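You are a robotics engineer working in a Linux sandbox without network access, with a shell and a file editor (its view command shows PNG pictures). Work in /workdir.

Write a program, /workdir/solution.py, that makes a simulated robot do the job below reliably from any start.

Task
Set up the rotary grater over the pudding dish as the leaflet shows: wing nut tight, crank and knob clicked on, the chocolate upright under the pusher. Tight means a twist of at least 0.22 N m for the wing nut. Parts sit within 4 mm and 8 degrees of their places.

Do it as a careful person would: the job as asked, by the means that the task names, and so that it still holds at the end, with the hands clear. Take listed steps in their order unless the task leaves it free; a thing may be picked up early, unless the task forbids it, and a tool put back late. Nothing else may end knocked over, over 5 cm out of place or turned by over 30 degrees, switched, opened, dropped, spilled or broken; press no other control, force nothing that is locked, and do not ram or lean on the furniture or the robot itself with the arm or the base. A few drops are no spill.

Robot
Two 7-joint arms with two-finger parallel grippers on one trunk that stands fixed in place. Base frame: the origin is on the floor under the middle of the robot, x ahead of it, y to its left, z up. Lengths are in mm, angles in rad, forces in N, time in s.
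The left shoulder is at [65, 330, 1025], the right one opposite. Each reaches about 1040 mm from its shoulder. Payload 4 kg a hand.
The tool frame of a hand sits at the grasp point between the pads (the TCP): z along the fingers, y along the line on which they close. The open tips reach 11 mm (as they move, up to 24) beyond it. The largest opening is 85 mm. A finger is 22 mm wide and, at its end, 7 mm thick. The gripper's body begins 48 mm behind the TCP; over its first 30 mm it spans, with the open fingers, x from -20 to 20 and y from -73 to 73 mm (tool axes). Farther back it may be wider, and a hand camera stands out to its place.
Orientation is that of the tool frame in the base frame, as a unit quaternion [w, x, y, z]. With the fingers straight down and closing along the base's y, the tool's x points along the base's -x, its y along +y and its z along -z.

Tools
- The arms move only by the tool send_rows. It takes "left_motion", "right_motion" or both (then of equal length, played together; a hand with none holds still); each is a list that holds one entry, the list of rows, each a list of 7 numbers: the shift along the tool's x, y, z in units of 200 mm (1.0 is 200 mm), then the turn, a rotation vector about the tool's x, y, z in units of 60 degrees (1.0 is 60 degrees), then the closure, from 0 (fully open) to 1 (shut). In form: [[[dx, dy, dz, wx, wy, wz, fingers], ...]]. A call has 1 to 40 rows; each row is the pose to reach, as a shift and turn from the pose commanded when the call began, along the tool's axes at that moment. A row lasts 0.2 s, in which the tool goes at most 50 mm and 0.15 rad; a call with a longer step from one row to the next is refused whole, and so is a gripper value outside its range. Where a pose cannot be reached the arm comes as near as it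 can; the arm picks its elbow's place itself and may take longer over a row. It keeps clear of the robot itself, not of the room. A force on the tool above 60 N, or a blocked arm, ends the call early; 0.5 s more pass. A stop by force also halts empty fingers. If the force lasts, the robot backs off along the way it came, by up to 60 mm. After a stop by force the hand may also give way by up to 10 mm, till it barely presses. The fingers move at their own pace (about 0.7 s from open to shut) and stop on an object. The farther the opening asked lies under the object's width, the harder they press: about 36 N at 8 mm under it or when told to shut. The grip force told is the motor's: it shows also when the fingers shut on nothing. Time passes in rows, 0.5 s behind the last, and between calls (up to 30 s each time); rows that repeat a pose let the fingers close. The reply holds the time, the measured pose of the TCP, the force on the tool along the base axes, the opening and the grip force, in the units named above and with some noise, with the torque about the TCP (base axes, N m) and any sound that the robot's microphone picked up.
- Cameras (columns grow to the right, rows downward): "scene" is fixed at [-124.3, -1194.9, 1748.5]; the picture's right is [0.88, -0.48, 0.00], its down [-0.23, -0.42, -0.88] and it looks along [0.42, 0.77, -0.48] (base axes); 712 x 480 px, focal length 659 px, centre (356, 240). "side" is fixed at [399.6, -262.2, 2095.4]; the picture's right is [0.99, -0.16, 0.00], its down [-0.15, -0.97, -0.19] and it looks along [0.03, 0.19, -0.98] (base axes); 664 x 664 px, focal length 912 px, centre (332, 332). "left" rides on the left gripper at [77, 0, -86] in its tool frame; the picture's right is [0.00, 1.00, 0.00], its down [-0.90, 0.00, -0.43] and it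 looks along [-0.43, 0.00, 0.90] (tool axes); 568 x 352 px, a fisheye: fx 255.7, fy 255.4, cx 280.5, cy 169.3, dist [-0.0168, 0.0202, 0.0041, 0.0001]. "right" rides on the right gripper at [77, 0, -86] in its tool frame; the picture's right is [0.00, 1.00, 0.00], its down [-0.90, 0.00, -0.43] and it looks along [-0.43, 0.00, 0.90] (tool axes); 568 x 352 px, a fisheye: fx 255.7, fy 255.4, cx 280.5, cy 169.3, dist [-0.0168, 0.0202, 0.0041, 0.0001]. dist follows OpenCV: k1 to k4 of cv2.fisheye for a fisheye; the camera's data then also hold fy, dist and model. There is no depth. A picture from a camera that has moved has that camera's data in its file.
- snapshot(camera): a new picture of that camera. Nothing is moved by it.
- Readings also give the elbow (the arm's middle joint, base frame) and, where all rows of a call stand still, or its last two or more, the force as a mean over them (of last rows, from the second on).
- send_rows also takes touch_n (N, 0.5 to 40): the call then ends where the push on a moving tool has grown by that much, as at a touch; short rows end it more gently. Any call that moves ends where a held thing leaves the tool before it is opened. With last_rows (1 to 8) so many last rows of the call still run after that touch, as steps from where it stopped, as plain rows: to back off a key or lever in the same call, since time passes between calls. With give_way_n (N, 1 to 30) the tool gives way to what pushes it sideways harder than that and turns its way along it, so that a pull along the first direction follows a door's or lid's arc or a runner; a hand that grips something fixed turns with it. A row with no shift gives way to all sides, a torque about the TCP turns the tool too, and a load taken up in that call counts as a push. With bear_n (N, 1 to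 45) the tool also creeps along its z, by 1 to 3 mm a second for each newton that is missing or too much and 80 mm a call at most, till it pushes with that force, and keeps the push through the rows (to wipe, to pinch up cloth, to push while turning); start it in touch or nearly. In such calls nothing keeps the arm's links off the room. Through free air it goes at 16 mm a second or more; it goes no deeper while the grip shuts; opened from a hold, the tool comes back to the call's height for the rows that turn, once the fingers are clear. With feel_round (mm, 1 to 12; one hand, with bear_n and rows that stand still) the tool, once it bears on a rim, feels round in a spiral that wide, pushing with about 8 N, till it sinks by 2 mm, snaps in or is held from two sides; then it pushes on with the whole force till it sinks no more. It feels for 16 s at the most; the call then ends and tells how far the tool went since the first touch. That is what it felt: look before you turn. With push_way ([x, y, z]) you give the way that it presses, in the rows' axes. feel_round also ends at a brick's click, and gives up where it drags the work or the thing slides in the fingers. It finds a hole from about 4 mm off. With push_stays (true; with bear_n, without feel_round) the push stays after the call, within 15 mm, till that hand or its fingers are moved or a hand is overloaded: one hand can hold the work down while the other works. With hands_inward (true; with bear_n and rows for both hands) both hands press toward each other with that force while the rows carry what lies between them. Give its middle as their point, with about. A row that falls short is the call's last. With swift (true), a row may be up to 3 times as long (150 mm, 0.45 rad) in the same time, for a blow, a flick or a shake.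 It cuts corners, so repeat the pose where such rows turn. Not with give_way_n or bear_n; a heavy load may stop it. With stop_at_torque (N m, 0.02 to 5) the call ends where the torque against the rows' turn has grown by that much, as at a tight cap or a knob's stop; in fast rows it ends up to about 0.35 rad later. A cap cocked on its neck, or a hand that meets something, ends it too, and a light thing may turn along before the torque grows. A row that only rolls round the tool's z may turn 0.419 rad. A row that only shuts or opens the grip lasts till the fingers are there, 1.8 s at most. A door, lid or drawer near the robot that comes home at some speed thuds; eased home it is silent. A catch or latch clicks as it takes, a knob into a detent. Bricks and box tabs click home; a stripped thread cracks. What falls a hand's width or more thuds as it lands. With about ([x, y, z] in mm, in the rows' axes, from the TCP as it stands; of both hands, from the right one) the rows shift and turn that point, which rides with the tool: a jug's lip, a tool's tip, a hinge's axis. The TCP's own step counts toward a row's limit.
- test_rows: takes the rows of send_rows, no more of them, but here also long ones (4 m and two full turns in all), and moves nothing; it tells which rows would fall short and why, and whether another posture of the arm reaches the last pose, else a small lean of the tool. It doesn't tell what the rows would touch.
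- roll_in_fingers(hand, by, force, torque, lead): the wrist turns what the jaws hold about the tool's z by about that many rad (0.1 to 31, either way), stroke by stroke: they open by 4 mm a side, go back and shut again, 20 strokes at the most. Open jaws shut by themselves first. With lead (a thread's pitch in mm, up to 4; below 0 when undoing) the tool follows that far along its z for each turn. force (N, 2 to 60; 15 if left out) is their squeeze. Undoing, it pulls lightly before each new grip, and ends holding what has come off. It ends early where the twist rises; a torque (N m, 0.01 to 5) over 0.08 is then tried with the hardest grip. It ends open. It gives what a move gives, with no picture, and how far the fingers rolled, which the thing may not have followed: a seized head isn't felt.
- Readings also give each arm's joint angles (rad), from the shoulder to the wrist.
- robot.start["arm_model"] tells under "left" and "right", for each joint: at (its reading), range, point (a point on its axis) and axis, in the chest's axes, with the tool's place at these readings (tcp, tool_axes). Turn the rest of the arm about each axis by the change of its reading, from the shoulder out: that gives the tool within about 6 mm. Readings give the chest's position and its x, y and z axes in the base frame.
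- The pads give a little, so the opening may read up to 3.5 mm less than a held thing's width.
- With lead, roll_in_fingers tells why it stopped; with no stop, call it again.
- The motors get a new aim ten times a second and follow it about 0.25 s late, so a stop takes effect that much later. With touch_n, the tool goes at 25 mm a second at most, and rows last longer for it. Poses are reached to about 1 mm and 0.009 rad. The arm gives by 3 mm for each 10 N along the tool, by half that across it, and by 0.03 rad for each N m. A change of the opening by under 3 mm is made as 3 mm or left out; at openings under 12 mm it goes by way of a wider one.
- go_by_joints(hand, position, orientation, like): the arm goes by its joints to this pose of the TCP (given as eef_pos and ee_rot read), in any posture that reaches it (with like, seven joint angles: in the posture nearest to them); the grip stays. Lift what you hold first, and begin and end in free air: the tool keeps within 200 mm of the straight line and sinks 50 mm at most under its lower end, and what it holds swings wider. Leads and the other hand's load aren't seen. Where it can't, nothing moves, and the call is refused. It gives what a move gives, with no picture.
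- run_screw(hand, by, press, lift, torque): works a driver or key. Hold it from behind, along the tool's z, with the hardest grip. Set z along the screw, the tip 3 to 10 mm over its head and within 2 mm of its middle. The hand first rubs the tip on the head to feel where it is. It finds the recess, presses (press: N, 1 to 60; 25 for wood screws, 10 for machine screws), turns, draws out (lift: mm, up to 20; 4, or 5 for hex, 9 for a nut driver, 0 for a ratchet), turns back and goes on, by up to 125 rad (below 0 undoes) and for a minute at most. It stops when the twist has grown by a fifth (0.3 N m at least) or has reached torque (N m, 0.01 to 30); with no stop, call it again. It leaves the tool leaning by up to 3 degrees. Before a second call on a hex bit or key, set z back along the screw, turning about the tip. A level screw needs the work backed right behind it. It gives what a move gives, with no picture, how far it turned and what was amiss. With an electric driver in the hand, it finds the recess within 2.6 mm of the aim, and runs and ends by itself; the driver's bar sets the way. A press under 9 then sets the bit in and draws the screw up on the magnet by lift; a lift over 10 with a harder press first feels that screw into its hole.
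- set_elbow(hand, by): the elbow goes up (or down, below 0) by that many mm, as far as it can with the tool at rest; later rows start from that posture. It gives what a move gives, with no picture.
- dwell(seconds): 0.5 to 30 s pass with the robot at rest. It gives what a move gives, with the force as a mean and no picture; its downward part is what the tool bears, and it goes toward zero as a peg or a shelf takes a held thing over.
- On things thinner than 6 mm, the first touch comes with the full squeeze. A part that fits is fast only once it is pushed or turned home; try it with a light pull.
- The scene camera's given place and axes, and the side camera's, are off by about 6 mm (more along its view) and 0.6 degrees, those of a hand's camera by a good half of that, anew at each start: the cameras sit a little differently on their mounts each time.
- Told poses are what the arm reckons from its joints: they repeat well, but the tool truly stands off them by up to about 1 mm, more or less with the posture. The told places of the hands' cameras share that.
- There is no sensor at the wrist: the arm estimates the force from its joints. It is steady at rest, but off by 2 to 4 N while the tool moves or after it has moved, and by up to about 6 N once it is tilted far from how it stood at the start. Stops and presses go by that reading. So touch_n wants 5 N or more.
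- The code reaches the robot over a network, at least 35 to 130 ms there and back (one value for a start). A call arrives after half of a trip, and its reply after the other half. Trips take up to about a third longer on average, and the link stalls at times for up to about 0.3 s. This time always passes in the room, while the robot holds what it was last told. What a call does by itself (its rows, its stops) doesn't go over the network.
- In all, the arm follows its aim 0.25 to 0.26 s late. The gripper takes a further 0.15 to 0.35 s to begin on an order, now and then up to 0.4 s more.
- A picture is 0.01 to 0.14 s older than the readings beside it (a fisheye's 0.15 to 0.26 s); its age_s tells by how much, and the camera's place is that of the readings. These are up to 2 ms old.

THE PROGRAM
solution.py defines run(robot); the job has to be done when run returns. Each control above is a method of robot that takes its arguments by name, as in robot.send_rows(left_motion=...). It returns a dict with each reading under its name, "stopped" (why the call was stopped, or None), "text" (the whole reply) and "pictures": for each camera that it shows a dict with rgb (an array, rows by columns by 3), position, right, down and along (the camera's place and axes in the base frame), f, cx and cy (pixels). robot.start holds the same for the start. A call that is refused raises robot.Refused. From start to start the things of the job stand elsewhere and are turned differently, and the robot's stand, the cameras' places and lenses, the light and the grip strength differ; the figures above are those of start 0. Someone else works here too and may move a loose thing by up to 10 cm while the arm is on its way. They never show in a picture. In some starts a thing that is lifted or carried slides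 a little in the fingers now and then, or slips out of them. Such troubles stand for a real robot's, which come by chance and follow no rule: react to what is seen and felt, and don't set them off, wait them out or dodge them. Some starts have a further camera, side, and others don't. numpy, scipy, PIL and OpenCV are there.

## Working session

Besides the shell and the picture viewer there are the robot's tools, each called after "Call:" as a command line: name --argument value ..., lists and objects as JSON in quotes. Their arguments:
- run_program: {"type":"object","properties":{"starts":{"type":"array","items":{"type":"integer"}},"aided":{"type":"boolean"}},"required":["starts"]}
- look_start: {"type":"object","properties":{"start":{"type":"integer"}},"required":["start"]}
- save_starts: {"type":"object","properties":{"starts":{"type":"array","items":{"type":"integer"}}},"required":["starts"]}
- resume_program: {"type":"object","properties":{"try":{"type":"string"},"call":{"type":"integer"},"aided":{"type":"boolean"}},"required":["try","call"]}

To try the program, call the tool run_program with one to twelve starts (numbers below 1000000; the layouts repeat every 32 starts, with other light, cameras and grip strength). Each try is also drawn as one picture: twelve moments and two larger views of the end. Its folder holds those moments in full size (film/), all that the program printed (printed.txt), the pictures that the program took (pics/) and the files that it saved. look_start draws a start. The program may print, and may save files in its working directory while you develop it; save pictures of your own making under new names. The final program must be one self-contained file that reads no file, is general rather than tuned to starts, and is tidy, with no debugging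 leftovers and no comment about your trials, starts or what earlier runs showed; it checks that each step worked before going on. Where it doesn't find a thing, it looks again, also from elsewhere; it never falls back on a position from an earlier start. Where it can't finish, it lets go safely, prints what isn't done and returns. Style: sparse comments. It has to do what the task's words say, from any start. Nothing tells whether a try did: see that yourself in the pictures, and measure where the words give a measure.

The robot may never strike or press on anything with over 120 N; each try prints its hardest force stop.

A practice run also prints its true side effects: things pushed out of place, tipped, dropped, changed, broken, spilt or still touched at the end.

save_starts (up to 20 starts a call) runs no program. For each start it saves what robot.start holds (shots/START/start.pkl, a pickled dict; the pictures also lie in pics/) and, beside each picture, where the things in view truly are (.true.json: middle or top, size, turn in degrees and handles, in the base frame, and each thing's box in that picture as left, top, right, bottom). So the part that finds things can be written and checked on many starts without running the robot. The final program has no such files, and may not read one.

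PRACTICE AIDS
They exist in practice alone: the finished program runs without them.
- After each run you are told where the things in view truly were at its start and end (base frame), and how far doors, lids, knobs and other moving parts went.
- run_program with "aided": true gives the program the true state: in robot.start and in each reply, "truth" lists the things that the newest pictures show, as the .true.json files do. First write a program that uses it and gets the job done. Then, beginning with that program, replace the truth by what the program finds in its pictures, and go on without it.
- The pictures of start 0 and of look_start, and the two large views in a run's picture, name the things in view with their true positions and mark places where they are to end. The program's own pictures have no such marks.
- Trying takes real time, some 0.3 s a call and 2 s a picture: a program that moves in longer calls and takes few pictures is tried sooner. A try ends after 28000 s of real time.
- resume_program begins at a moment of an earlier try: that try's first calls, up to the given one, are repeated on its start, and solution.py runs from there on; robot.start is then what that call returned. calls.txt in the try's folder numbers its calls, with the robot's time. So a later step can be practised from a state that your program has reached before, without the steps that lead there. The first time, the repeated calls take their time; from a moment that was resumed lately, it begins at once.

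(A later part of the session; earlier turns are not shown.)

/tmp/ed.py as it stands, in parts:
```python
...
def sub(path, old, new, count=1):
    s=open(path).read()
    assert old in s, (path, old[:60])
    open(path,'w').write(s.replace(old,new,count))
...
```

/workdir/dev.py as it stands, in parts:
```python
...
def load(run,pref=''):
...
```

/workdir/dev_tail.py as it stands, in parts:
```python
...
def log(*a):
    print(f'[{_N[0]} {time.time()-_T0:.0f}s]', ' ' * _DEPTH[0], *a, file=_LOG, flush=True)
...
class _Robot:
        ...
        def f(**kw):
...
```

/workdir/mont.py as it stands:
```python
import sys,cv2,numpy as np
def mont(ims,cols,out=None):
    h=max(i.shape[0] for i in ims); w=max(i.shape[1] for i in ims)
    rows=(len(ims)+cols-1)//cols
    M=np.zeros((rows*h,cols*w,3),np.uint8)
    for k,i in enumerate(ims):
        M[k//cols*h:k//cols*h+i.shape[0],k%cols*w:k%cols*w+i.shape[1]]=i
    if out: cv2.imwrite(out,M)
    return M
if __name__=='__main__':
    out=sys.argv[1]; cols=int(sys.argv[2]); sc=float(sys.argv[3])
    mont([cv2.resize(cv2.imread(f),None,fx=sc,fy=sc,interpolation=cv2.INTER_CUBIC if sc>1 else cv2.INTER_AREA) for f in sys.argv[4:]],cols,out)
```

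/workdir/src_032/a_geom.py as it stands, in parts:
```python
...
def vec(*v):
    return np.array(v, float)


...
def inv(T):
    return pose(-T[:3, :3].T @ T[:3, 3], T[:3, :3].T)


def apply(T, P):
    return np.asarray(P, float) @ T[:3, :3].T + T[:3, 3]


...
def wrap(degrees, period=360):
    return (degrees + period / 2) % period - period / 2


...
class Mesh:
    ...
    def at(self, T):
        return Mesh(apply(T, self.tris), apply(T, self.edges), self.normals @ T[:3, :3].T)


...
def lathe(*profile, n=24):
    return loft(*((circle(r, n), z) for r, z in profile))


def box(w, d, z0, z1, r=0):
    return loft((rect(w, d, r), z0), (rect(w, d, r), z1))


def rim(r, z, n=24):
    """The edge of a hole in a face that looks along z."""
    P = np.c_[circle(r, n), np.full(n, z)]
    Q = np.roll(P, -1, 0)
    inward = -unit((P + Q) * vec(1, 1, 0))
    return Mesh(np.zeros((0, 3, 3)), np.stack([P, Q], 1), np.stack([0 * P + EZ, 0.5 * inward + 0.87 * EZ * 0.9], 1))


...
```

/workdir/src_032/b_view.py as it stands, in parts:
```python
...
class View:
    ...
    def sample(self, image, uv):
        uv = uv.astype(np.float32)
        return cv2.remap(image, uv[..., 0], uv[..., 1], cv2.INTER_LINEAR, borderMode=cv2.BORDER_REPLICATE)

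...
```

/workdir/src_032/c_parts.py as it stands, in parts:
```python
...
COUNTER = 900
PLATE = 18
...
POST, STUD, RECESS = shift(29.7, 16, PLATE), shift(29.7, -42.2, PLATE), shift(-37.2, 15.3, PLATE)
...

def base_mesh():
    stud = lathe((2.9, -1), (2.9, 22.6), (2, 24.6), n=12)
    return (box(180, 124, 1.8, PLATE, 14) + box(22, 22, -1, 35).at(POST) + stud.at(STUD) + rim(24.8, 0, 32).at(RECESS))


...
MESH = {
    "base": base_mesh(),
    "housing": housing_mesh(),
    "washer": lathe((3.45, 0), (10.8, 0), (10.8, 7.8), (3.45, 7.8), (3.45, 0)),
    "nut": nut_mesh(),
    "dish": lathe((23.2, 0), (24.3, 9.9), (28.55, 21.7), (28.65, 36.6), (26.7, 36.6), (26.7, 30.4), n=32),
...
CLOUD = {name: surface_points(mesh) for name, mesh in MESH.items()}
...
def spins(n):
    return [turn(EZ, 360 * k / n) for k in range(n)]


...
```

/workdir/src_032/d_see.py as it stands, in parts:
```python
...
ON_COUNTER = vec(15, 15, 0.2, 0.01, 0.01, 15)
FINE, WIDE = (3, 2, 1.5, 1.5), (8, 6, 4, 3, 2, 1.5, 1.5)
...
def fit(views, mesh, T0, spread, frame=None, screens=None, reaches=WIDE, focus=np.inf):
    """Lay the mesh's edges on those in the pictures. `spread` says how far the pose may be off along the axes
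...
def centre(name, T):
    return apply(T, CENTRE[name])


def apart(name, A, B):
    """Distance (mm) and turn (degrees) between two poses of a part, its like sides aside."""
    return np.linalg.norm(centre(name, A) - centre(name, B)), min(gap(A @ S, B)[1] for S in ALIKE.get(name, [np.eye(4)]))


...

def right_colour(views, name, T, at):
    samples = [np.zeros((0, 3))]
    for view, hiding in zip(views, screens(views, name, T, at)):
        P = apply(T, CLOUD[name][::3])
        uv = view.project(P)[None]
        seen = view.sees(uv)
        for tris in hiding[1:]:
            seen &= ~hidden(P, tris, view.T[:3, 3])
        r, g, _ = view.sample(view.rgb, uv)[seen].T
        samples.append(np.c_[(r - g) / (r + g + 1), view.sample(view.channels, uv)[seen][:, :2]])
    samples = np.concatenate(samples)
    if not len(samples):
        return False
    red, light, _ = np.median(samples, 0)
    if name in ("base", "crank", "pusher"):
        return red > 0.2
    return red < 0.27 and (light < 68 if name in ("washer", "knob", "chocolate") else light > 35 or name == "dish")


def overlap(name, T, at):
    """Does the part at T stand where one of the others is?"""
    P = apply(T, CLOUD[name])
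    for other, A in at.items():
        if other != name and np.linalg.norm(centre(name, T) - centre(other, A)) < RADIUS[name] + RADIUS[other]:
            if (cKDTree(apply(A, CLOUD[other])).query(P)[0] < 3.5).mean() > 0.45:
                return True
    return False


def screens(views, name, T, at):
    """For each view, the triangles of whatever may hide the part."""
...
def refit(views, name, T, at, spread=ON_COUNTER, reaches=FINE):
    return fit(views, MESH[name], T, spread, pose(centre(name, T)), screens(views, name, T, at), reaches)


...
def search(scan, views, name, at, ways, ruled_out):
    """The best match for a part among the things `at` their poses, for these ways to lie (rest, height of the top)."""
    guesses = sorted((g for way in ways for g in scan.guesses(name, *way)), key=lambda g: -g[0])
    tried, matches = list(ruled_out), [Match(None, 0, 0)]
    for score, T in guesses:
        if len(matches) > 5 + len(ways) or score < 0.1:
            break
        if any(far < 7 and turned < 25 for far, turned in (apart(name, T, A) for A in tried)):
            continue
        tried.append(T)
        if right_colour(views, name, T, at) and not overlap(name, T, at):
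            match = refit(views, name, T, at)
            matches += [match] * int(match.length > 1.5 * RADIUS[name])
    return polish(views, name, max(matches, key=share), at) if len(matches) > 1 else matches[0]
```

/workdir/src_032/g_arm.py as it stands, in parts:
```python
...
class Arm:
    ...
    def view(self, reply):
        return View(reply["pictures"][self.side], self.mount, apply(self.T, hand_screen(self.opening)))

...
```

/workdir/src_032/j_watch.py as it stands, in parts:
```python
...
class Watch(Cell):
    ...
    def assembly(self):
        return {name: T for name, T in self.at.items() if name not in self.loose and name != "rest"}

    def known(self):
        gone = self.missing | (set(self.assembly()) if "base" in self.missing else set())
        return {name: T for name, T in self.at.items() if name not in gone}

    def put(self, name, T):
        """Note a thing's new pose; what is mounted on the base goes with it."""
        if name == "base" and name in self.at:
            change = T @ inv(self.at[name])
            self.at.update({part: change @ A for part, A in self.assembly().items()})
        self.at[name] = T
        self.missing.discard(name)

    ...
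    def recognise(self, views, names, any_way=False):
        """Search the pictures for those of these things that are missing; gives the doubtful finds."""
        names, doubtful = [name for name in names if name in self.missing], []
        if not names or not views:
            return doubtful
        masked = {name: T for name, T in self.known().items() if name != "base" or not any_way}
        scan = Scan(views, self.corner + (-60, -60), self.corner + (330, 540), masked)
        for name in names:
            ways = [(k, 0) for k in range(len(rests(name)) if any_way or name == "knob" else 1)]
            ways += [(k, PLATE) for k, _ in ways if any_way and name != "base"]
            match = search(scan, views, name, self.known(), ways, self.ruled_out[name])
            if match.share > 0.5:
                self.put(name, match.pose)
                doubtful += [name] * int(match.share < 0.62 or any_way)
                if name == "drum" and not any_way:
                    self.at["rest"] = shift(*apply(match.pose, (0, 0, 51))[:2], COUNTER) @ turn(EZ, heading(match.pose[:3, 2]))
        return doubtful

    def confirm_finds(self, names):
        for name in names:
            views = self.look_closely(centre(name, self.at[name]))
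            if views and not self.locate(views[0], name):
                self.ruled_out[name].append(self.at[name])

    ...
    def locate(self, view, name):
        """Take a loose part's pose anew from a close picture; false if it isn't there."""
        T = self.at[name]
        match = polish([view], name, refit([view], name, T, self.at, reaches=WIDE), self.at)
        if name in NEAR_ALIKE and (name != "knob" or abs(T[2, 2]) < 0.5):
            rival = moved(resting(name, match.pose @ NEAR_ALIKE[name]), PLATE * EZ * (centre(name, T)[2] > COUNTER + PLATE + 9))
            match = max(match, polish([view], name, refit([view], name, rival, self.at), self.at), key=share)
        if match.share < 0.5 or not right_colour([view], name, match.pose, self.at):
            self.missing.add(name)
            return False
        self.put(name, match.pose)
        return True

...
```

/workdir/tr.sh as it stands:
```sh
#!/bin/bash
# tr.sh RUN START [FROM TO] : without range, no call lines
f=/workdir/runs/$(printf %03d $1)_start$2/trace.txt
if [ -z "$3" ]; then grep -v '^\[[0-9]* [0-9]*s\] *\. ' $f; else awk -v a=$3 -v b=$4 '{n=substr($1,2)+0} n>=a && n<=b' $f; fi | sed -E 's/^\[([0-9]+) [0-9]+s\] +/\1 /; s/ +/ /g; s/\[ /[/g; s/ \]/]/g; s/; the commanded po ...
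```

```bash
cd /workdir && cat > v/ch.py <<'E'
from dev import *
for d in sorted(glob.glob('runs/03[0-9]_start*')):
    key=f"{int(d[5:8])}:{d.split('start')[1]}"
    if len(sys.argv)>1 and key.split(':')[0] not in sys.argv[1:]: continue
    try: S=load(key)
    except Exception: continue
    out=[]
    for s,v in S:
        if not s['truth']: continue
        T={t['name']:t for t in s['truth']}
        if 'chocolate chunk' in T and 'grater hopper' in T and 'chocolate' not in s['state']['loose']:
            c,h=T['chocolate chunk'],T['grater hopper']; R=s['state']['at']['housing'][:3,:3]
            p=T.get('grater pusher',{}); dr=T.get('grater drum',{})
            out.append(f"{s['tag'][-12:]} {(vec(*c['centre'])-h['centre'])@R} t{c.get('tilt')} y{wrap(c.get('yaw')-h.get('yaw'),90):.0f} pusher t{p.get('tilt')} z{p.get('centre',[0]*3)[2]} drum {dr.get('tilt')} {dr.get('yaw')} {dr.get('size')}")
    if out: print(key,out[0],'\n     ',out[-1])
print(c,dr,h)
E
./py v/ch.py
```

```text
31:20 hocolate@421 [  3.05   0.9  -13.  ] t5 y0 pusher t0 z928.0 drum 90 1.0 [53.0, 53.0, 96.0] 
      m_pusher@447 [  4.05   0.85 -13.  ] t5 y0 pusher t5 z1087.0 drum 90 1.0 [53.0, 53.0, 96.0]
31:3 hocolate@440 [ -2.17   1.8  -12.  ] t1 y-1 pusher t0 z928.0 drum 90 -6.0 [53.0, 53.0, 96.0] 
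      m_pusher@468 [ -2.17   1.79 -12.  ] t2 y-1 pusher t2 z1088.0 drum 90 -6.0 [53.0, 53.0, 96.0]
31:5 hocolate@419 [  0.1    0.98 -12.  ] t1 y6 pusher t0 z928.0 drum 90 4.0 [53.0, 53.0, 96.0] 
      m_pusher@445 [  0.1    0.98 -12.  ] t0 y6 pusher t0 z1088.0 drum 90 4.0 [53.0, 53.0, 96.0]
32:0 hocolate@501 [ -0.01  -2.   -13.  ] t2 y1 pusher t0 z928.0 drum 90 0.0 [53.0, 53.0, 96.0] 
      inspect_@536 [ -0.01  -2.   -13.  ] t2 y1 pusher t2 z1087.0 drum 90 0.0 [53.0, 53.0, 96.0]
32:11 hocolate@450 [  0.   1. -13.] t6 y1 pusher t0 z928.0 drum 90 -178.0 [53.0, 53.0, 96.0] 
      inspect_@485 [  0.02   2.   -12.  ] t4 y1 pusher t4 z1088.0 drum 90 -178.0 [53.0, 53.0, 96.0]
32:12 hocolate@466 [ -1.01   0.99 -12.  ] t6 y0 pusher t0 z928.0 drum 90 -2.0 [53.0, 53.0, 96.0] 
      inspect_@500 [ -1.01   0.99 -12.  ] t1 y0 pusher t1 z1088.0 drum 90 -2.0 [53.0, 53.0, 96.0]
32:13 hocolate@432 [ -0.01  -3.   -13.  ] t2 y0 pusher t0 z928.0 drum 90 0.0 [53.0, 53.0, 96.0] 
      inspect_@467 [  0.  -3. -13.] t3 y0 pusher t3 z1087.0 drum 90 0.0 [53.0, 53.0, 96.0]
32:19 hocolate@410 [  1.     0.01 -13.  ] t2 y0 pusher t0 z928.0 drum 90 -2.0 [53.0, 53.0, 96.0] 
      inspect_@451 [  1.     0.01 -13.  ] t2 y-1 pusher t2 z1087.0 drum 90 -2.0 [53.0, 53.0, 96.0]
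32:2 hocolate@437 [ -0.01   2.   -12.  ] t1 y-5 pusher t0 z928.0 drum 90 -180.0 [53.0, 53.0, 96.0] 
      inspect_@473 [ -0.   2. -12.] t1 y-5 pusher t1 z1088.0 drum 90 -180.0 [53.0, 53.0, 96.0]
32:26 hocolate@427 [ -6.01   1.96 -13.  ] t3 y0 pusher t0 z928.0 drum 90 -75.0 [53.0, 53.0, 96.0] 
      inspect_@462 [ -6.02   1.93 -12.  ] t0 y0 pusher t0 z1088.0 drum 90 -89.0 [53.0, 53.0, 96.0]
32:6 hocolate@478 [  0.03   1.   -13.  ] t3 y3 pusher t0 z928.0 drum 90 -178.0 [53.0, 53.0, 96.0] 
      inspect_@515 [  0.03   1.   -13.  ] t3 y3 pusher t3 z1087.0 drum 90 -178.0 [53.0, 53.0, 96.0]
32:9 hocolate@423 [ -1.03  -0.97 -13.  ] t8 y0 pusher t0 z928.0 drum 90 1.0 [53.0, 53.0, 96.0] 
      inspect_@458 [ -2.07  -1.93 -12.  ] t2 y-1 pusher t2 z1088.0 drum 90 1.0 [53.0, 53.0, 96.0]
{'name': 'chocolate chunk', 'centre': [534.0, -75.0, 1045.0], 'size': [23.0, 23.0, 30.0], 'yaw': -88.0, 'tilt': 2, 'foot_top_z': [1029.0, 1060.0]} {'name': 'grater drum', 'centre': [536.0, -78.0, 1007.0], 'size': [53.0, 53.0, 96.0], 'yaw': 1.0, 'tilt': 90, 'foot_top_z': [972.0, 1042.0]} {'name': 'grater hopper', 'centre': [536.0, -77.0, 1057.0], 'size': [47.0, 42.0, 40.0], 'yaw': 93.0, 'tilt': 0, 'foot_top_z': [1037.0, 1077.0]}
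```

```bash
cd /workdir && cat ed.py; for s in 2 26; do ./tr.sh 32 $s | grep -E "next_move (hopper|->.*(hopper|choc))"; done; W=200 ./tr.sh 32 8 | head -60
```

```text
import re
def sub(path, old, new, count=1):
    s=open(path).read()
    assert old in s, (path, old[:60])
    open(path,'w').write(s.replace(old,new,count))
def method(path, name, new):
    s=open(path).read()
    m=re.search(r'^( *)def '+name+r'\(.*?(?=\n\n+(?:\1| {0,4})(?:def |class |@|#|[A-Z_]+ ?[,=])|\Z)', s, re.S|re.M)
    i=m.start(); ind=m.group(1)
    lines=s[i:].split('\n'); k=1
    while k<len(lines) and (not lines[k].strip() or lines[k].startswith(ind+' ')): k+=1
    while not lines[k-1].strip(): k-=1
    open(path,'w').write(s[:i]+new.strip('\n')+'\n'+'\n'.join(lines[k:]))
376 next_move hopper
376 next_move -> <hopper right c6 w47 lean 10/10 cam 0.2 n8 to [565.3 -11.8 1037.]> True
410 next_move -> <chocolate right c14 w22 lean 10/10 cam 0.2 n8 to [565.5 -12.1 1058.]> True
373 next_move hopper
373 next_move -> <hopper left c3 w47 lean 10/10 cam 0.2 n6 to [493.7 37.6 1037.]> True
401 next_move -> <chocolate left c15 w22 lean 0/0 cam 0.0 n6 to [493.8 37.7 1058.]> True
0 step
0 get_bearings
38 recognise base housing drum dish hopper crank pusher
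38 found base [553.3 -70.3 911.9] [-0. 0. 1.] err [-0.7 -0.3 0.6] tilt 0 yaw -89.0
38 found housing [483.7 120.8 970.5] [0. -0. 1.] err [2.1 -0.8 -0.] tilt 0 yaw 46.0
38 found drum [695.3 16.3 929.] [-1. 0. -0.] err [0.2 -0.2 -0.] tilt 90 yaw -99.0
38 found rest [695.2 6.8 906.7] [0. 0. 1.] err [0.2 -0.2 0.5] tilt 0 yaw -90.0
38 found dish [614.4 145.4 919.6] [-0. -0. 1.] err [-0.6 -0.6 0.4] tilt 0 yaw -146.0
38 found hopper [692.7 -100. 920.5] [0. -0. 1.] err [-0.3 -1. 0.2] tilt 0 yaw -100.0
38 found crank [560.9 -233.7 909.3] [0. -0. 1.] err [-0.3 -0.4 0.1] tilt 0 yaw -13.0
38 found pusher [638.5 -266.4 927.3] [-0. -0. 1.] err [-0.5 -1.4 0.] tilt 0 yaw 107.0
38 missing {'washer', 'nut', 'chocolate', 'knob'}
38 recognise base housing drum dish hopper crank pusher
38 missing {'washer', 'nut', 'chocolate', 'knob'}
38 recognise chocolate knob washer nut
38 found chocolate [700.7 -238.2 915.] [0. -0. 1.] err [0.7 -1.2 -0.] tilt 0 yaw -153.0
38 found knob [440.1 -69.8 911.4] [1. 0.1 0.1] err [0.1 0.2 -0.6] tilt 86 yaw 110.0
38 found washer [438.1 -141.3 903.9] [-0. 0. 1.] err [0.1 -0.3 -0.1] tilt 0 yaw -169.0
38 found nut [479.4 -198.2 907.3] [0. 0. 1.] err [-0.6 -1.2 0.4] tilt 0 yaw -76.0
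38 missing set()
38 step
38 turn_base
38 lay_anew hopper 
38 lay_anew -> <hopper right c10 w42 lean 10/10 cam 0.2 n7 to [444. -280. 900.]>
38 set_down <hopper right c10 w42 lean 10/10 cam 0.2 n7 to [444. -280. 900.]>
38 take <hopper right c10 w42 lean 10/10 cam 0.2 n7 to [444. -280. 900.]>
45 locate hopper M(0.13,132.0) False moved [0. 0. 0.] 0.0deg err [37. 70.9 0.1] tilt 0 yaw -108.0
45 watch missing {'hopper'}
45 !! take Trouble("the hopper can't be seen where expected")
45 recover
45 step
45 find_missing
55 recognise base housing drum dish hopper crank pusher chocolate knob washer nut False
55 found hopper [656.1 -171.8 920.5] [-0. -0. 1.] err [0.1 -0.8 0.1] tilt 0 yaw -108.0
55 missing set()
55 recognise base housing drum dish hopper crank pusher chocolate knob washer nut True
55 missing set()
55 recognise base housing drum dish hopper crank pusher chocolate knob washer nut True
55 missing set()
55 step
55 turn_base
59 locate_assembly base M(0.51,114.62015105687284) moved [-0.8 -0.8 -0.3] 0.0deg err [-1.2 -1.2 0.4] tilt 0 yaw -89.0
61 !! turn_base Trouble('the fingers have missed the post')
61 recover
64 step
64 find_missing
77 recognise base housing drum dish hopper crank pusher chocolate knob washer nut False
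77 found base [553.3 -70.8 911.6] [0. 0. 1.] err [-0.7 -0.8 0.3] tilt 0 yaw -89.0
77 missing set()
77 recognise base housing drum dish hopper crank pusher chocolate knob washer nut True
77 missing set()
77 recognise base housing drum dish hopper crank pusher chocolate knob washer nut True
77 missing set()
77 step
77 next_move housing
77 next_move -> <housing left c14 w35 lean 20/20 cam 0.3 n8 to [570. -100.1 917.9]> True
77 seat <housing left c14 w35 lean 20/20 cam 0.3 n8 to [570. -100.1 917.9]>
77 take <housing left c14 w35 lean 20/20 cam 0.3 n8 to [570. -100.1 917.9]>
88 locate housing M(0.83,229.0) True moved [-0.2 0.9 -0.2] 1.0deg err [0.6 -0.1 -0.2] tilt 0 yaw 46.0
100 aim <housing left c14 w35 lean 20/20 cam 0.3 n8 to [570. -100.1 917.9]> 
```

```bash
cd /workdir && cat > v/e1.py <<'E'
from ed import *
sub('src/d_see.py','''    red, light, _ = np.median(samples, 0)
    if name in ("base", "crank", "pusher"):
        return red > 0.2
    return red < 0.27 and (light < 68 if name in ("washer", "knob", "chocolate") else light > 35 or name == "dish")
''','''    red, light, _ = np.median(samples, 0)
    return REDNESS.get(name, (-1, 0.27))[0] < red < REDNESS.get(name, (-1, 0.27))[1] and LIGHTNESS[name][0] < light < LIGHTNESS[name][1]
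''')
sub('src/d_see.py','''    red, light, _ = np.median(samples, 0)
    return REDNESS.get(name, (-1, 0.27))[0] < red < REDNESS.get(name, (-1, 0.27))[1] and LIGHTNESS[name][0] < light < LIGHTNESS[name][1]
''','''    low, high = np.transpose(COLOURS[name])
    colour = np.median(samples, 0)
    return bool(((low < colour) & (colour < high)).all())
''')
sub('src/d_see.py','samples = [np.zeros((0, 3))]','samples = [np.zeros((0, 2))]')
sub('src/d_see.py','view.sample(view.channels, uv)[seen][:, :2]])','view.sample(view.channels, uv)[seen][:, 0]])')
sub('src/d_see.py','''def right_colour(''','''# the ranges of redness and of lightness
RED, GREY, BLACK = ((0.2, 1), (0, 200)), ((-1, 0.3), (30, 200)), ((-1, 0.3), (0, 68))
COLOURS = dict(base=RED, housing=GREY, washer=BLACK, nut=GREY, dish=((-1, 0.5), (0, 200)), drum=((-1, 0.45), (30, 200)),
               crank=RED, knob=BLACK, hopper=GREY, chocolate=((-1, 0.42), (0, 68)), pusher=RED)


def right_colour(''')
sub('src/c_parts.py','''def base_mesh():
    stud = lathe((2.9, -1), (2.9, 22.6), (2, 24.6), n=12)
    return (box(180, 124, 1.8, PLATE, 14) + box(22, 22, -1, 35).at(POST) + stud.at(STUD) + rim(24.8, 0, 32).at(RECESS))
''','''def base_fittings():
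    stud = lathe((2.9, -1), (2.9, 22.6), (2, 24.6), n=12)
    return box(22, 22, -1, 35).at(POST) + stud.at(STUD) + rim(24.8, 0, 32).at(RECESS)
''')
sub('src/c_parts.py','"base": base_mesh(),','"base": box(180, 124, 1.8, PLATE, 14) + base_fittings(),')
sub('src/j_watch.py','''            if match.share > 0.5:
                self.put(name, match.pose)
''','''            if match.share > 0.5:
                self.put(name, self.right_way_round(views, match.pose) if name == "base" else match.pose)
''')
sub('src/j_watch.py','''    def confirm_finds(''','''    def right_way_round(self, views, T):
        """The base's plate looks the same from both ends; what stands on it tells them apart."""
        mounted = [MESH[name].at(inv(self.at["base"]) @ A) for name, A in self.assembly().items() if name != "base"]
        fittings, hiding = sum(mounted, base_fittings()), screens(views, "base", T, self.known())
        T = max((T @ S for S in spins(2)), key=lambda A: fit(views, fittings, A, ON_COUNTER / 5, None, hiding, FINE).share)
        return refit(views, "base", T, self.known()).pose

    def confirm_finds(''')
sub('src/d_see.py','''        if right_colour(views, name, T, at) and not overlap(name, T, at):''','''        if stands(name, T, at) and right_colour(views, name, T, at) and not overlap(name, T, at):''')
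sub('src/d_see.py','''def overlap(''','''def stands(name, T, at):
    """Is the counter or the base's plate under the part?"""
    if apply(T, CLOUD[name])[:, 2].min() < COUNTER + PLATE / 2:
        return True
    return "base" in at and (np.abs(apply(inv(at["base"]), centre(name, T))[:2]) < (92, 64)).all()


def overlap(''')
sub('src/j_watch.py','''        if match.share < 0.5 or not right_colour([view], name, match.pose, self.at):''','''        if match.share < (0.5 if right_colour([view], name, match.pose, self.at) else 0.75):''')
E
PYTHONPATH=. ./py v/e1.py; cat v/rp.py | head -50; for s in 0 13 19 11 12 18; do echo "== $s"; W=170 ./tr.sh 32 $s | grep -B3 -A1 '!!' | head -40; done
```

```text
# offline replay of the perception on logged pictures: rp.py RUN:START ...
exec(open('v/st.py').read())
import dev
def mid(n): P=MESH[n].tris.reshape(-1,3); return (P.min(0)+P.max(0))/2
class RArm:
    def __init__(s,T,op,st): s.T=T; s.opening=op; _,_,s.holds,s.held,s.width=st
def replay(key,steps=True):
    k=int(key.split(':')[1]); S=load(key); j=Job(Fake(k)); sv=[(s,v) for s,v in S if s['tag'].startswith('get_b') or s['tag'].startswith('@')][:9]; t0=time.time()
    j.survey=lambda arm,stops:[v for s,v in sv if s['cam']==arm.side]; doubt=[]; j.confirm_finds=doubt.extend
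    sh={}; s0=dev.search
    def srch(scan,views,name,*a): m=s0(scan,views,name,*a); sh[name]=m.share; return m
    dev.search=srch; j.get_bearings(); dev.search=s0
    tr=true_poses(truth(k%32)); e={n:centre(n,j.at[n])-centre(n,tr[n]) for n in j.at if n in tr and n!='rest'}
    print('==',key,f'{time.time()-t0:.0f}s','missing',j.missing,'doubt',doubt,'maxerr',max((round(float(np.linalg.norm(d)),1),n) for n,d in e.items()),'low',[(n,round(float(x),2)) for n,x in sh.items() if x<0.7],flush=True)
    mounts={a.side:a.mount for a in j.arms}
    for s,v in S if steps else ():
        tag=s['tag'].split('@')[0]; st=s['state']; n=tag.split('_')[-1]
        if not tag.startswith(('take','aim')): continue
        v.mount=mounts[s['cam']]; j.at=dict(st['at']); j.loose=set(st['loose']); j.missing=set(); T={NAMES[t['name']]:t for t in s['truth'] if t['name'] in NAMES}
        j.arms=[RArm(s[c],s['op'][c=='right'],st['arms'][c]) for c in('right','left')]; arm=j.arms[s['cam']=='left']
        err=lambda n:(apply(j.at[n],mid(n))-T[n]['centre']).round(1) if n in T else None
        best=[]; f0=dev.fit
        def f(*a,**kw): best.append(f0(*a,**kw)); return best[-1]
        dev.fit=f; line=f"{s['tag']} {s['cam'][0]}"; t0=time.time(); bad=False
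        if tag.startswith('take') and not arm.holds:
            ok=j.locate(v,n); x=max(m.share for m in best); line+=f' {ok} {x:.2f} {err(n)}'; bad=x<0.65 or np.abs(err(n)).max()>2.2
        elif arm.holds:
            x=j.locate_in_hand(v,arm); line+=f' hand {best[0].share:.2f}>{x:.2f} {err(n)}'
            try: j.locate_assembly(v,seat_of(n,j.at,j.loose)[:3,3]+0.4*SEATS[n][2]*seat_of(n,j.at,j.loose)[:3,2])
            except Trouble: line+=' TROUBLE'
            line+=f" base {best[-1].share:.2f}/{best[-1].length:.0f} {err('base')}"; bad=x<0.6 or best[-1].share<0.55 or (err('base') is not None and err(n) is not None and np.abs(err(n)-err('base')).max()>1.7)
            if n=='knob': m=j.locate_crank([v]); line+=f" crank {m.share:.2f} sw {np.degrees(np.arcsin(m.pose[2,1])):.1f} {err('crank')}"; bad=True
        else: dev.fit=f0; continue
        dev.fit=f0; j.missing=set(); j.watch(v)
        if j.missing: line+=f' WATCH {j.missing}'; bad=True
        if bad: print('  ',re.sub(' +',' ',line).replace('[ ','['),f'{time.time()-t0:.1f}s',flush=True)
import re
if __name__=='__main__':
    for key in sys.argv[1:]: replay(key,key.startswith('31'))
== 0
96 seat <nut right c9 w16 lean 20/20 cam 0.3 n5 to [456.5 -62.4 938.6]>
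96 take <nut right c9 w16 lean 20/20 cam 0.3 n5 to [456.5 -62.4 938.6]>
104 locate nut M(0.71,60.0) True moved [0.2 0.6 -0.] 1.0deg err [-0.7 -0.3 0.3] tilt 0 yaw -116.0
107 !! take Trouble('the fingers have missed the nut')
107 recover
== 13
312 take <knob right c12 w24 lean 18/25 cam 0.3 n4 to [514.8 -55.3 955.4]>
325 locate knob M(0.48,70.0) False moved [0. 0. 0.] 0.0deg err [4.6 5.6 -0.5] tilt 86 yaw -141.0
325 watch missing {'knob'}
325 !! take Trouble("the knob can't be seen where expected")
325 recover
== 19
300 seat <knob right c34 w24 lean 18/25 cam 0.3 n10 to [513.7 -53.8 955.3]>
300 take <knob right c34 w24 lean 18/25 cam 0.3 n10 to [513.7 -53.8 955.3]>
312 locate knob M(0.93,65.0) True moved [-6.3 -2.1 -0.] 3.7deg err [0.8 -0.5 -0.6] tilt 86 yaw -154.0
312 !! take Trouble('the knob lies otherwise than thought')
312 recover
== 11
125 nut_postures -> left 
131 locate_assembly base M(0.81,279.7201888865056) moved [-0.2 0.5 0.] 0.2deg err [-1.4 0.7 0.4] tilt 0 yaw -89.0
131 locate_wings nut M(0.70,70.0) moved [0. 0. 0.] 0.0deg err [-1.3 0.5 -0.1] tilt 0 yaw 90.0
137 !! tighten Trouble('the left arm is hindered')
137 recover
--
280 seat <crank right c26 w25 lean 20/80 cam 0.5 n7 to [497.9 -45.3 1007.5]>
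280 take <crank right c26 w25 lean 20/80 cam 0.5 n7 to [497.9 -45.3 1007.5]>
293 locate crank M(0.89,133.0) True moved [-0.6 0.5 0.] 1.3deg err [-0.4 0.2 0.3] tilt 0 yaw -178.0
297 !! take Trouble('the crank has slipped out of the fingers')
297 recover
== 12
389 take <hopper left c4 w42 lean 10/10 cam 0.2 n6 to [513.6 88. 1037.]>
402 locate hopper M(0.10,136.0) False moved [0. 0. 0.] 0.0deg err [48.1 29.8 0.2] tilt 0 yaw 123.0
402 watch missing {'hopper'}
402 !! take Trouble("the hopper can't be seen where expected")
402 recover
== 18
227 take <dish left c26 w57 lean 30/30 cam 0.5 n6 to [614.1 -44.4 908.5]>
242 locate dish M(0.86,105.0) False moved [0. 0. 0.] 0.0deg err [1.2 0.3 0.7] tilt 0 yaw 82.0
242 watch missing {'dish'}
242 !! take Trouble("the dish can't be seen where expected")
242 recover
--
264 take <drum right c43 w52 lean 40/45 cam 0.7 n5 to [534.3 58.3 920.9]>
276 locate drum M(0.88,114.0) False moved [0. 0. 0.] 0.0deg err [0.6 0.4 0.3] tilt 90 yaw -96.0
276 watch missing {'drum'}
276 !! take Trouble("the drum can't be seen where expected")
276 recover
--
292 take <drum right c43 w52 lean 35/35 cam 0.5 n5 to [534.3 58.3 920.9]>
303 locate drum M(0.53,130.0) False moved [0. 0. 0.] 0.0deg err [1.3 3.5 -5.] tilt 90 yaw -96.0
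303 watch missing {'drum'}
303 !! take Trouble("the drum can't be seen where expected")
303 recover
--
319 take <drum right c42 w52 lean 40/45 cam 0.7 n5 to [534.3 58.3 920.9]>
324 locate drum M(0.89,119.0) False moved [0. 0. 0.] 0.0deg err [0.3 0.9 -0.1] tilt 90 yaw -96.0
324 watch missing {'drum'}
324 !! take Trouble("the drum can't be seen where expected")
324 recover
--
336 take <drum right c42 w52 lean 40/45 cam 0.7 n5 to [534.3 58.3 920.9]>
341 locate drum M(0.91,115.0) False moved [0. 0. 0.] 0.0deg err [0.1 0.8 -0.1] tilt 90 yaw -96.0
341 watch missing {'drum'}
341 !! take Trouble("the drum can't be seen where expected")
341 recover
--
353 take <drum right c42 w52 lean 40/45 cam 0.7 n5 to [534.3 58.3 920.9]>
358 locate drum M(0.92,122.0) False moved [0. 0. 0.] 0.0deg err [0.2 0.9 -0.1] tilt 90 yaw -96.0
358 watch missing {'drum'}
358 !! take Trouble("the drum can't be seen where expected")
358 recover
--
369 take <drum right c42 w52 lean 40/45 cam 0.7 n5 to [534.3 58.3 920.9]>
374 locate drum M(0.86,114.0) False moved [0. 0. 0.] 0.0deg err [0.2 0.9 -0.] tilt 90 yaw -96.0
374 watch missing {'drum'}
374 !! take Trouble("the drum can't be seen where expected")
```

```bash
cd /workdir && W=200 ./tr.sh 32 0 104 135; echo; W=260 ./tr.sh 32 11 131 142; cat > v/mv.py <<'E'
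# mv.py RUN [START]: when did loose things truly move while not held
from dev import *
NAMES={'grater base':'base','grater housing':'housing','thick washer':'washer','pudding dish':'dish','grater drum':'drum','grater hopper':'hopper','chocolate chunk':'chocolate','grater pusher':'pusher','wing nut':'nut','grater crank':'crank','crank knob':'knob','drum rest':'rest'}
for d in sorted(glob.glob(f'runs/{int(sys.argv[1]):03d}_start'+(sys.argv[2] if len(sys.argv)>2 else '*'))):
    S=[]
    with open(d+'/log.pkl','rb') as f:
        while f.peek(1): S.append(pickle.load(f))
    last={}; out=[]; handled=set()
    for s in S:
        for t in s['truth'] or []:
            n=NAMES.get(t['name'],t['name']); c=vec(*t['centre'])
            if n in last:
                dd=c-last[n][0]
                if np.linalg.norm(dd)>2.5 and not any(k.endswith('_'+n) for k in last[n][2]+[s['tag'].split('@')[0]] if not k.startswith('aim')) and not any(k.startswith('aim') and k.endswith('_'+n) for k in last[n][2]+[s['tag'].split('@')[0]]):
                    out.append(f"{n} {dd.round().astype(int)} {last[n][1]}..{s['tag']}")
                elif np.linalg.norm(dd)>2.5 and s['tag'].startswith('take_'+n) and not any(k.endswith('_'+n) for k in last[n][2]): out.append(f"{n} {dd.round().astype(int)} {last[n][1]}..{s['tag']}")
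            last[n]=[c,s['tag'],[]]
        for n in last: last[n][2].append(s['tag'].split('@')[0])
    print(d[5:],*out,sep='\n    ')
E
./py v/mv.py 32
```

```text
104 locate nut M(0.71,60.0) True moved [0.2 0.6 -0.] 1.0deg err [-0.7 -0.3 0.3] tilt 0 yaw -116.0
105 . send r [418.4 -203. 962.7] F [-0.4 0.6 3.5] Mz 0.06 op 28.1 {'touch_n': 12} 
106 . send r [417.9 -203.4 927.6] F [-0.1 1.8 3.4] Mz 0.24 op 28.1 {'touch_n': 10} 
107 . send r [417.9 -203.4 927.7] F [-0.1 1.8 3.4] Mz 0.23 op 0.0 
107 !! take Trouble('the fingers have missed the nut')
107 recover
108 . send r [417.9 -203.4 927.7] F [-0.1 1.8 3.4] Mz 0.23 op 11.9 
109 . send r [414.8 -208.7 962.4] F [-1.8 0.8 0.8] Mz 0.01 op 11.9 {'touch_n': 15} 
110 . send r [415. -208.4 997.5] F [-0.1 0.9 0.8] Mz 0.05 op 11.9 {'touch_n': 15} 
110 step
110 find_missing
111 . send r [415. -208.4 997.4] F [-0.1 1. 0.7] Mz 0.05 op 84.8 
112 . go_b r [386.1 -254.2 1123.7] F [-2.9 2.2 -0.7] Mz -0.15 op 84.8 
113 . go_b r [401.9 -202.3 1075.3] F [-4. 0.4 1.9] Mz 0.32 op 84.8 
116 . go_b r [370.4 -202.2 1075.1] F [-0.4 -0.9 1.5] Mz 0.15 op 84.8 
119 . go_b r [401.7 -202.5 1074.6] F [-0.9 0.7 2.9] Mz 0.13 op 84.8 
121 recognise base housing drum dish hopper crank pusher chocolate knob washer nut False
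121 found nut [387.1 -162. 907.3] [0. 0. 1.] err [-0.9 -1. 0.4] tilt 0 yaw -135.0
121 missing set()
121 recognise base housing drum dish hopper crank pusher chocolate knob washer nut True
121 missing set()
121 recognise base housing drum dish hopper crank pusher chocolate knob washer nut True
121 missing set()
121 step
121 next_move nut
121 next_move -> <nut right c8 w16 lean 20/20 cam 0.3 n4 to [456.5 -62.4 938.6]> True
121 seat <nut right c8 w16 lean 20/20 cam 0.3 n4 to [456.5 -62.4 938.6]>
121 take <nut right c8 w16 lean 20/20 cam 0.3 n4 to [456.5 -62.4 938.6]>
122 . send r [401.7 -202.6 1074.8] F [-0.9 0.6 2.8] Mz 0.12 op 28.4 
123 . go_b r [385.8 -162.6 967.5] F [0.2 1. 2.5] Mz 0.04 op 28.4 
124 . send r [387.1 -162.5 983.3] F [-0.1 2. 0.3] Mz -0.16 op 28.4 
126 locate nut M(0.77,60.0) True moved [-0.2 0.2 -0.] 0.8deg err [-1.1 -0.8 0.4] tilt 0 yaw -135.0
127 . send r [386.3 -162.2 962.7] F [-0.8 0.6 3.1] Mz 0.06 op 28.4 {'touch_n': 12} 
128 . send r [386.3 -162.6 927.5] F [0.7 0.7 3.5] Mz 0.23 op 28.4 {'touch_n': 10} 
129 . send r [386.3 -162.6 927.6] F [0.7 0.6 3.5] Mz 0.22 op 15.8 
130 . send r [386.5 -162.5 953.2] F [-1.7 0.5 0.7] Mz 0.1 op 15.8 
131 . go_b r [386.9 -162.9 968.7] F [-0.2 1.1 1.5] Mz 0.02 op 15.8 
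132 . go_b r [420.9 -112.6 1056.3] F [-2. -0.1 1.] Mz -0.05 op 15.8 
133 . go_b r [456.4 -62.2 1064.7] F [-1.8 0.3 1.9] Mz -0.07 op 15.8 
134 . go_b r [455.7 -62.1 984.5] F [0.5 0.8 3.4] Mz 0.1 op 15.8 
134 aim <nut right c8 w16 lean 20/20 cam 0.3 n4 to [456.5 -62.4 938.6]> 

131 locate_assembly base M(0.81,279.7201888865056) moved [-0.2 0.5 0.] 0.2deg err [-1.4 0.7 0.4] tilt 0 yaw -89.0
131 locate_wings nut M(0.70,70.0) moved [0. 0. 0.] 0.0deg err [-1.3 0.5 -0.1] tilt 0 yaw 90.0
132 . send l [432.3 -8.9 959.5] F [2. -0.2 1.8] Mz 0.18 sw 0 0 op 46.8 {'touch_n': 12} 
133 . send l [437.4 -19.7 959.7] F [0.6 -0.2 0.1] Mz 0.02 sw 57 0 op 46.8 
134 . send l [439.1 -20.4 960.3] F [2.9 -3.2 0.5] Mz -0.05 sw 58 0 op 15.2 
135 . send l [434.9 0. 959.9] F [-0.8 0.1 0.8] Mz -0.15 sw -55 0 op 14.9 {'stop_at_torque': 0.7} the left forearm leant on something, up to 55 N | stopped in row 16 : the arm was blocked (forearm on something outside)
136 . send l [435.5 -0.4 960.5] F [1. 0.6 0.6] Mz -0.09 sw -55 0 op 45.9 the left forearm leant on something, up to 14 N q [-0.15, 0.394, -0.93, 2.147, 1.011, 0.133, -0.634]
137 . send l [438.1 -18. 958.5] F [0.8 -0.1 0.6] Mz 0.17 sw 59 130 op 45.9 the left forearm leant on something, up to 8 N q [1.204, 0.794, 0.253, 1.196, 0.435, 1.511, -2.124]
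137 !! tighten Trouble('the left arm is hindered')
137 recover
138 . send l [420.6 -47.3 962.] F [0.8 0. 0.8] Mz 0.09 sw 58 130 op 45.9 {'touch_n': 15} 
139 . send l [408.8 -66.9 989.] F [-0.4 -0.1 0.8] Mz -0.13 sw 58 130 op 45.9 {'touch_n': 15} 
139 step
139 tighten
139 nut_postures
139 nut_postures -> right 
140 . go_b l [332.3 68.7 1136.4] F [1.5 0.5 0.3] Mz 0.04 sw 70 130 op 45.9 
141 . go_b l [200.2 205.9 1196.9] F [0.9 0.9 -0.5] Mz 0.02 sw 69 130 op 45.9 
142 . go_b l [149.5 300.2 1149.5] F [2. 0. 0.] Mz -0.02 sw -45 130 op 45.9 
032_start0
    nut [ 0 -1 -5] tighten_@147..take_dish@235
    crank [-2  2  1] aim_knob@428..aim_knob@445
032_start11
    base [-3  0  0] tighten_@131..tighten_@147
    housing [-3  0  0] tighten_@131..tighten_@147
    washer [-3  0  0] tighten_@131..tighten_@147
    nut [-3  0  0] tighten_@131..tighten_@147
    nut [-1  0 -4] tighten_@147..take_dish@230
    drum [ 0 -5  1] take_crank@315..aim_crank@335
    drum [ 0  4 -1] aim_crank@335..aim_crank@350
    drum [ 0 -3  0] take_knob@360..aim_knob@378
    crank [-1 -3 -1] take_knob@360..aim_knob@378
    drum [0 3 0] aim_knob@378..aim_knob@395
    crank [0 3 1] aim_knob@378..aim_knob@395
032_start12
    nut [-1  0 -4] tighten_@167..take_dish@248
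    hopper [-47 -30   0] aim_drum@292..take_crank@309
032_start13
    nut [-1 -1 -4] tighten_@134..take_dish@210
    drum [ 0 -3  0] take_crank@273..aim_crank@295
    knob [-5 -5  0] take_crank@273..aim_crank@295
    drum [1 3 0] aim_crank@295..aim_crank@312
    drum [ 0 -4  0] take_knob@344..aim_knob@361
    crank [ 1 -3 -1] take_knob@344..aim_knob@361
    drum [-1  4  0] aim_knob@361..aim_knob@376
    crank [-3  3  1] aim_knob@361..aim_knob@376
032_start18
    crank [-56  15   0] aim_washer@94..take_nut@104
    knob [0 4 0] take_nut@104..aim_nut@118
    nut [ 0  0 -5] tighten_@147..take_dish@242
032_start19
    nut [-1  0 -4] tighten_@121..take_dish@202
    knob [-7 -2  0] take_crank@262..aim_crank@284
    drum [ 0 -3  0] take_knob@317..aim_knob@340
    crank [ 0 -3 -1] take_knob@317..aim_knob@340
    crank [-3  2  1] aim_knob@340..aim_knob@355
032_start2
    nut [-1  0 -4] tighten_@143..take_dish@224
032_start23
    base [12  2  0] turn_base_@50..turn_base_@59
    nut [-1  0 -4] tighten_@151..take_dish@228
032_start26
    base [ 6 -1  0] turn_base_@46..turn_base_@55
    housing [-3  0  0] tighten_@144..take_dish@226
    nut [-2  1 -4] tighten_@144..take_dish@226
    drum [ 0 -3  0] take_crank@288..aim_crank@307
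032_start6
    housing [-3  0  0] tighten_@157..take_dish@231
    nut [-2  1 -4] tighten_@157..take_dish@231
    drum [0 3 0] aim_crank@350..aim_crank@370
    drum [ 0 -4  0] take_knob@380..aim_knob@397
    crank [ 0 -3 -1] take_knob@380..aim_knob@397
    drum [-1  4  0] aim_knob@397..aim_knob@417
    crank [-2  2  1] aim_knob@397..aim_knob@417
032_start8
    hopper [-37 -72   0] get_bearings_@38..take_hopper@45
    nut [-1  0 -4] tighten_@176..take_dish@260
032_start9
    nut [ 0  0 -4] tighten_@134..take_dish@215
    drum [ 0 -3  0] take_crank@275..aim_crank@296
    drum [ 0 -3  0] take_knob@328..aim_knob@350
    crank [ 0 -3 -1] take_knob@328..aim_knob@350
    drum [0 3 0] aim_knob@350..aim_knob@368
```

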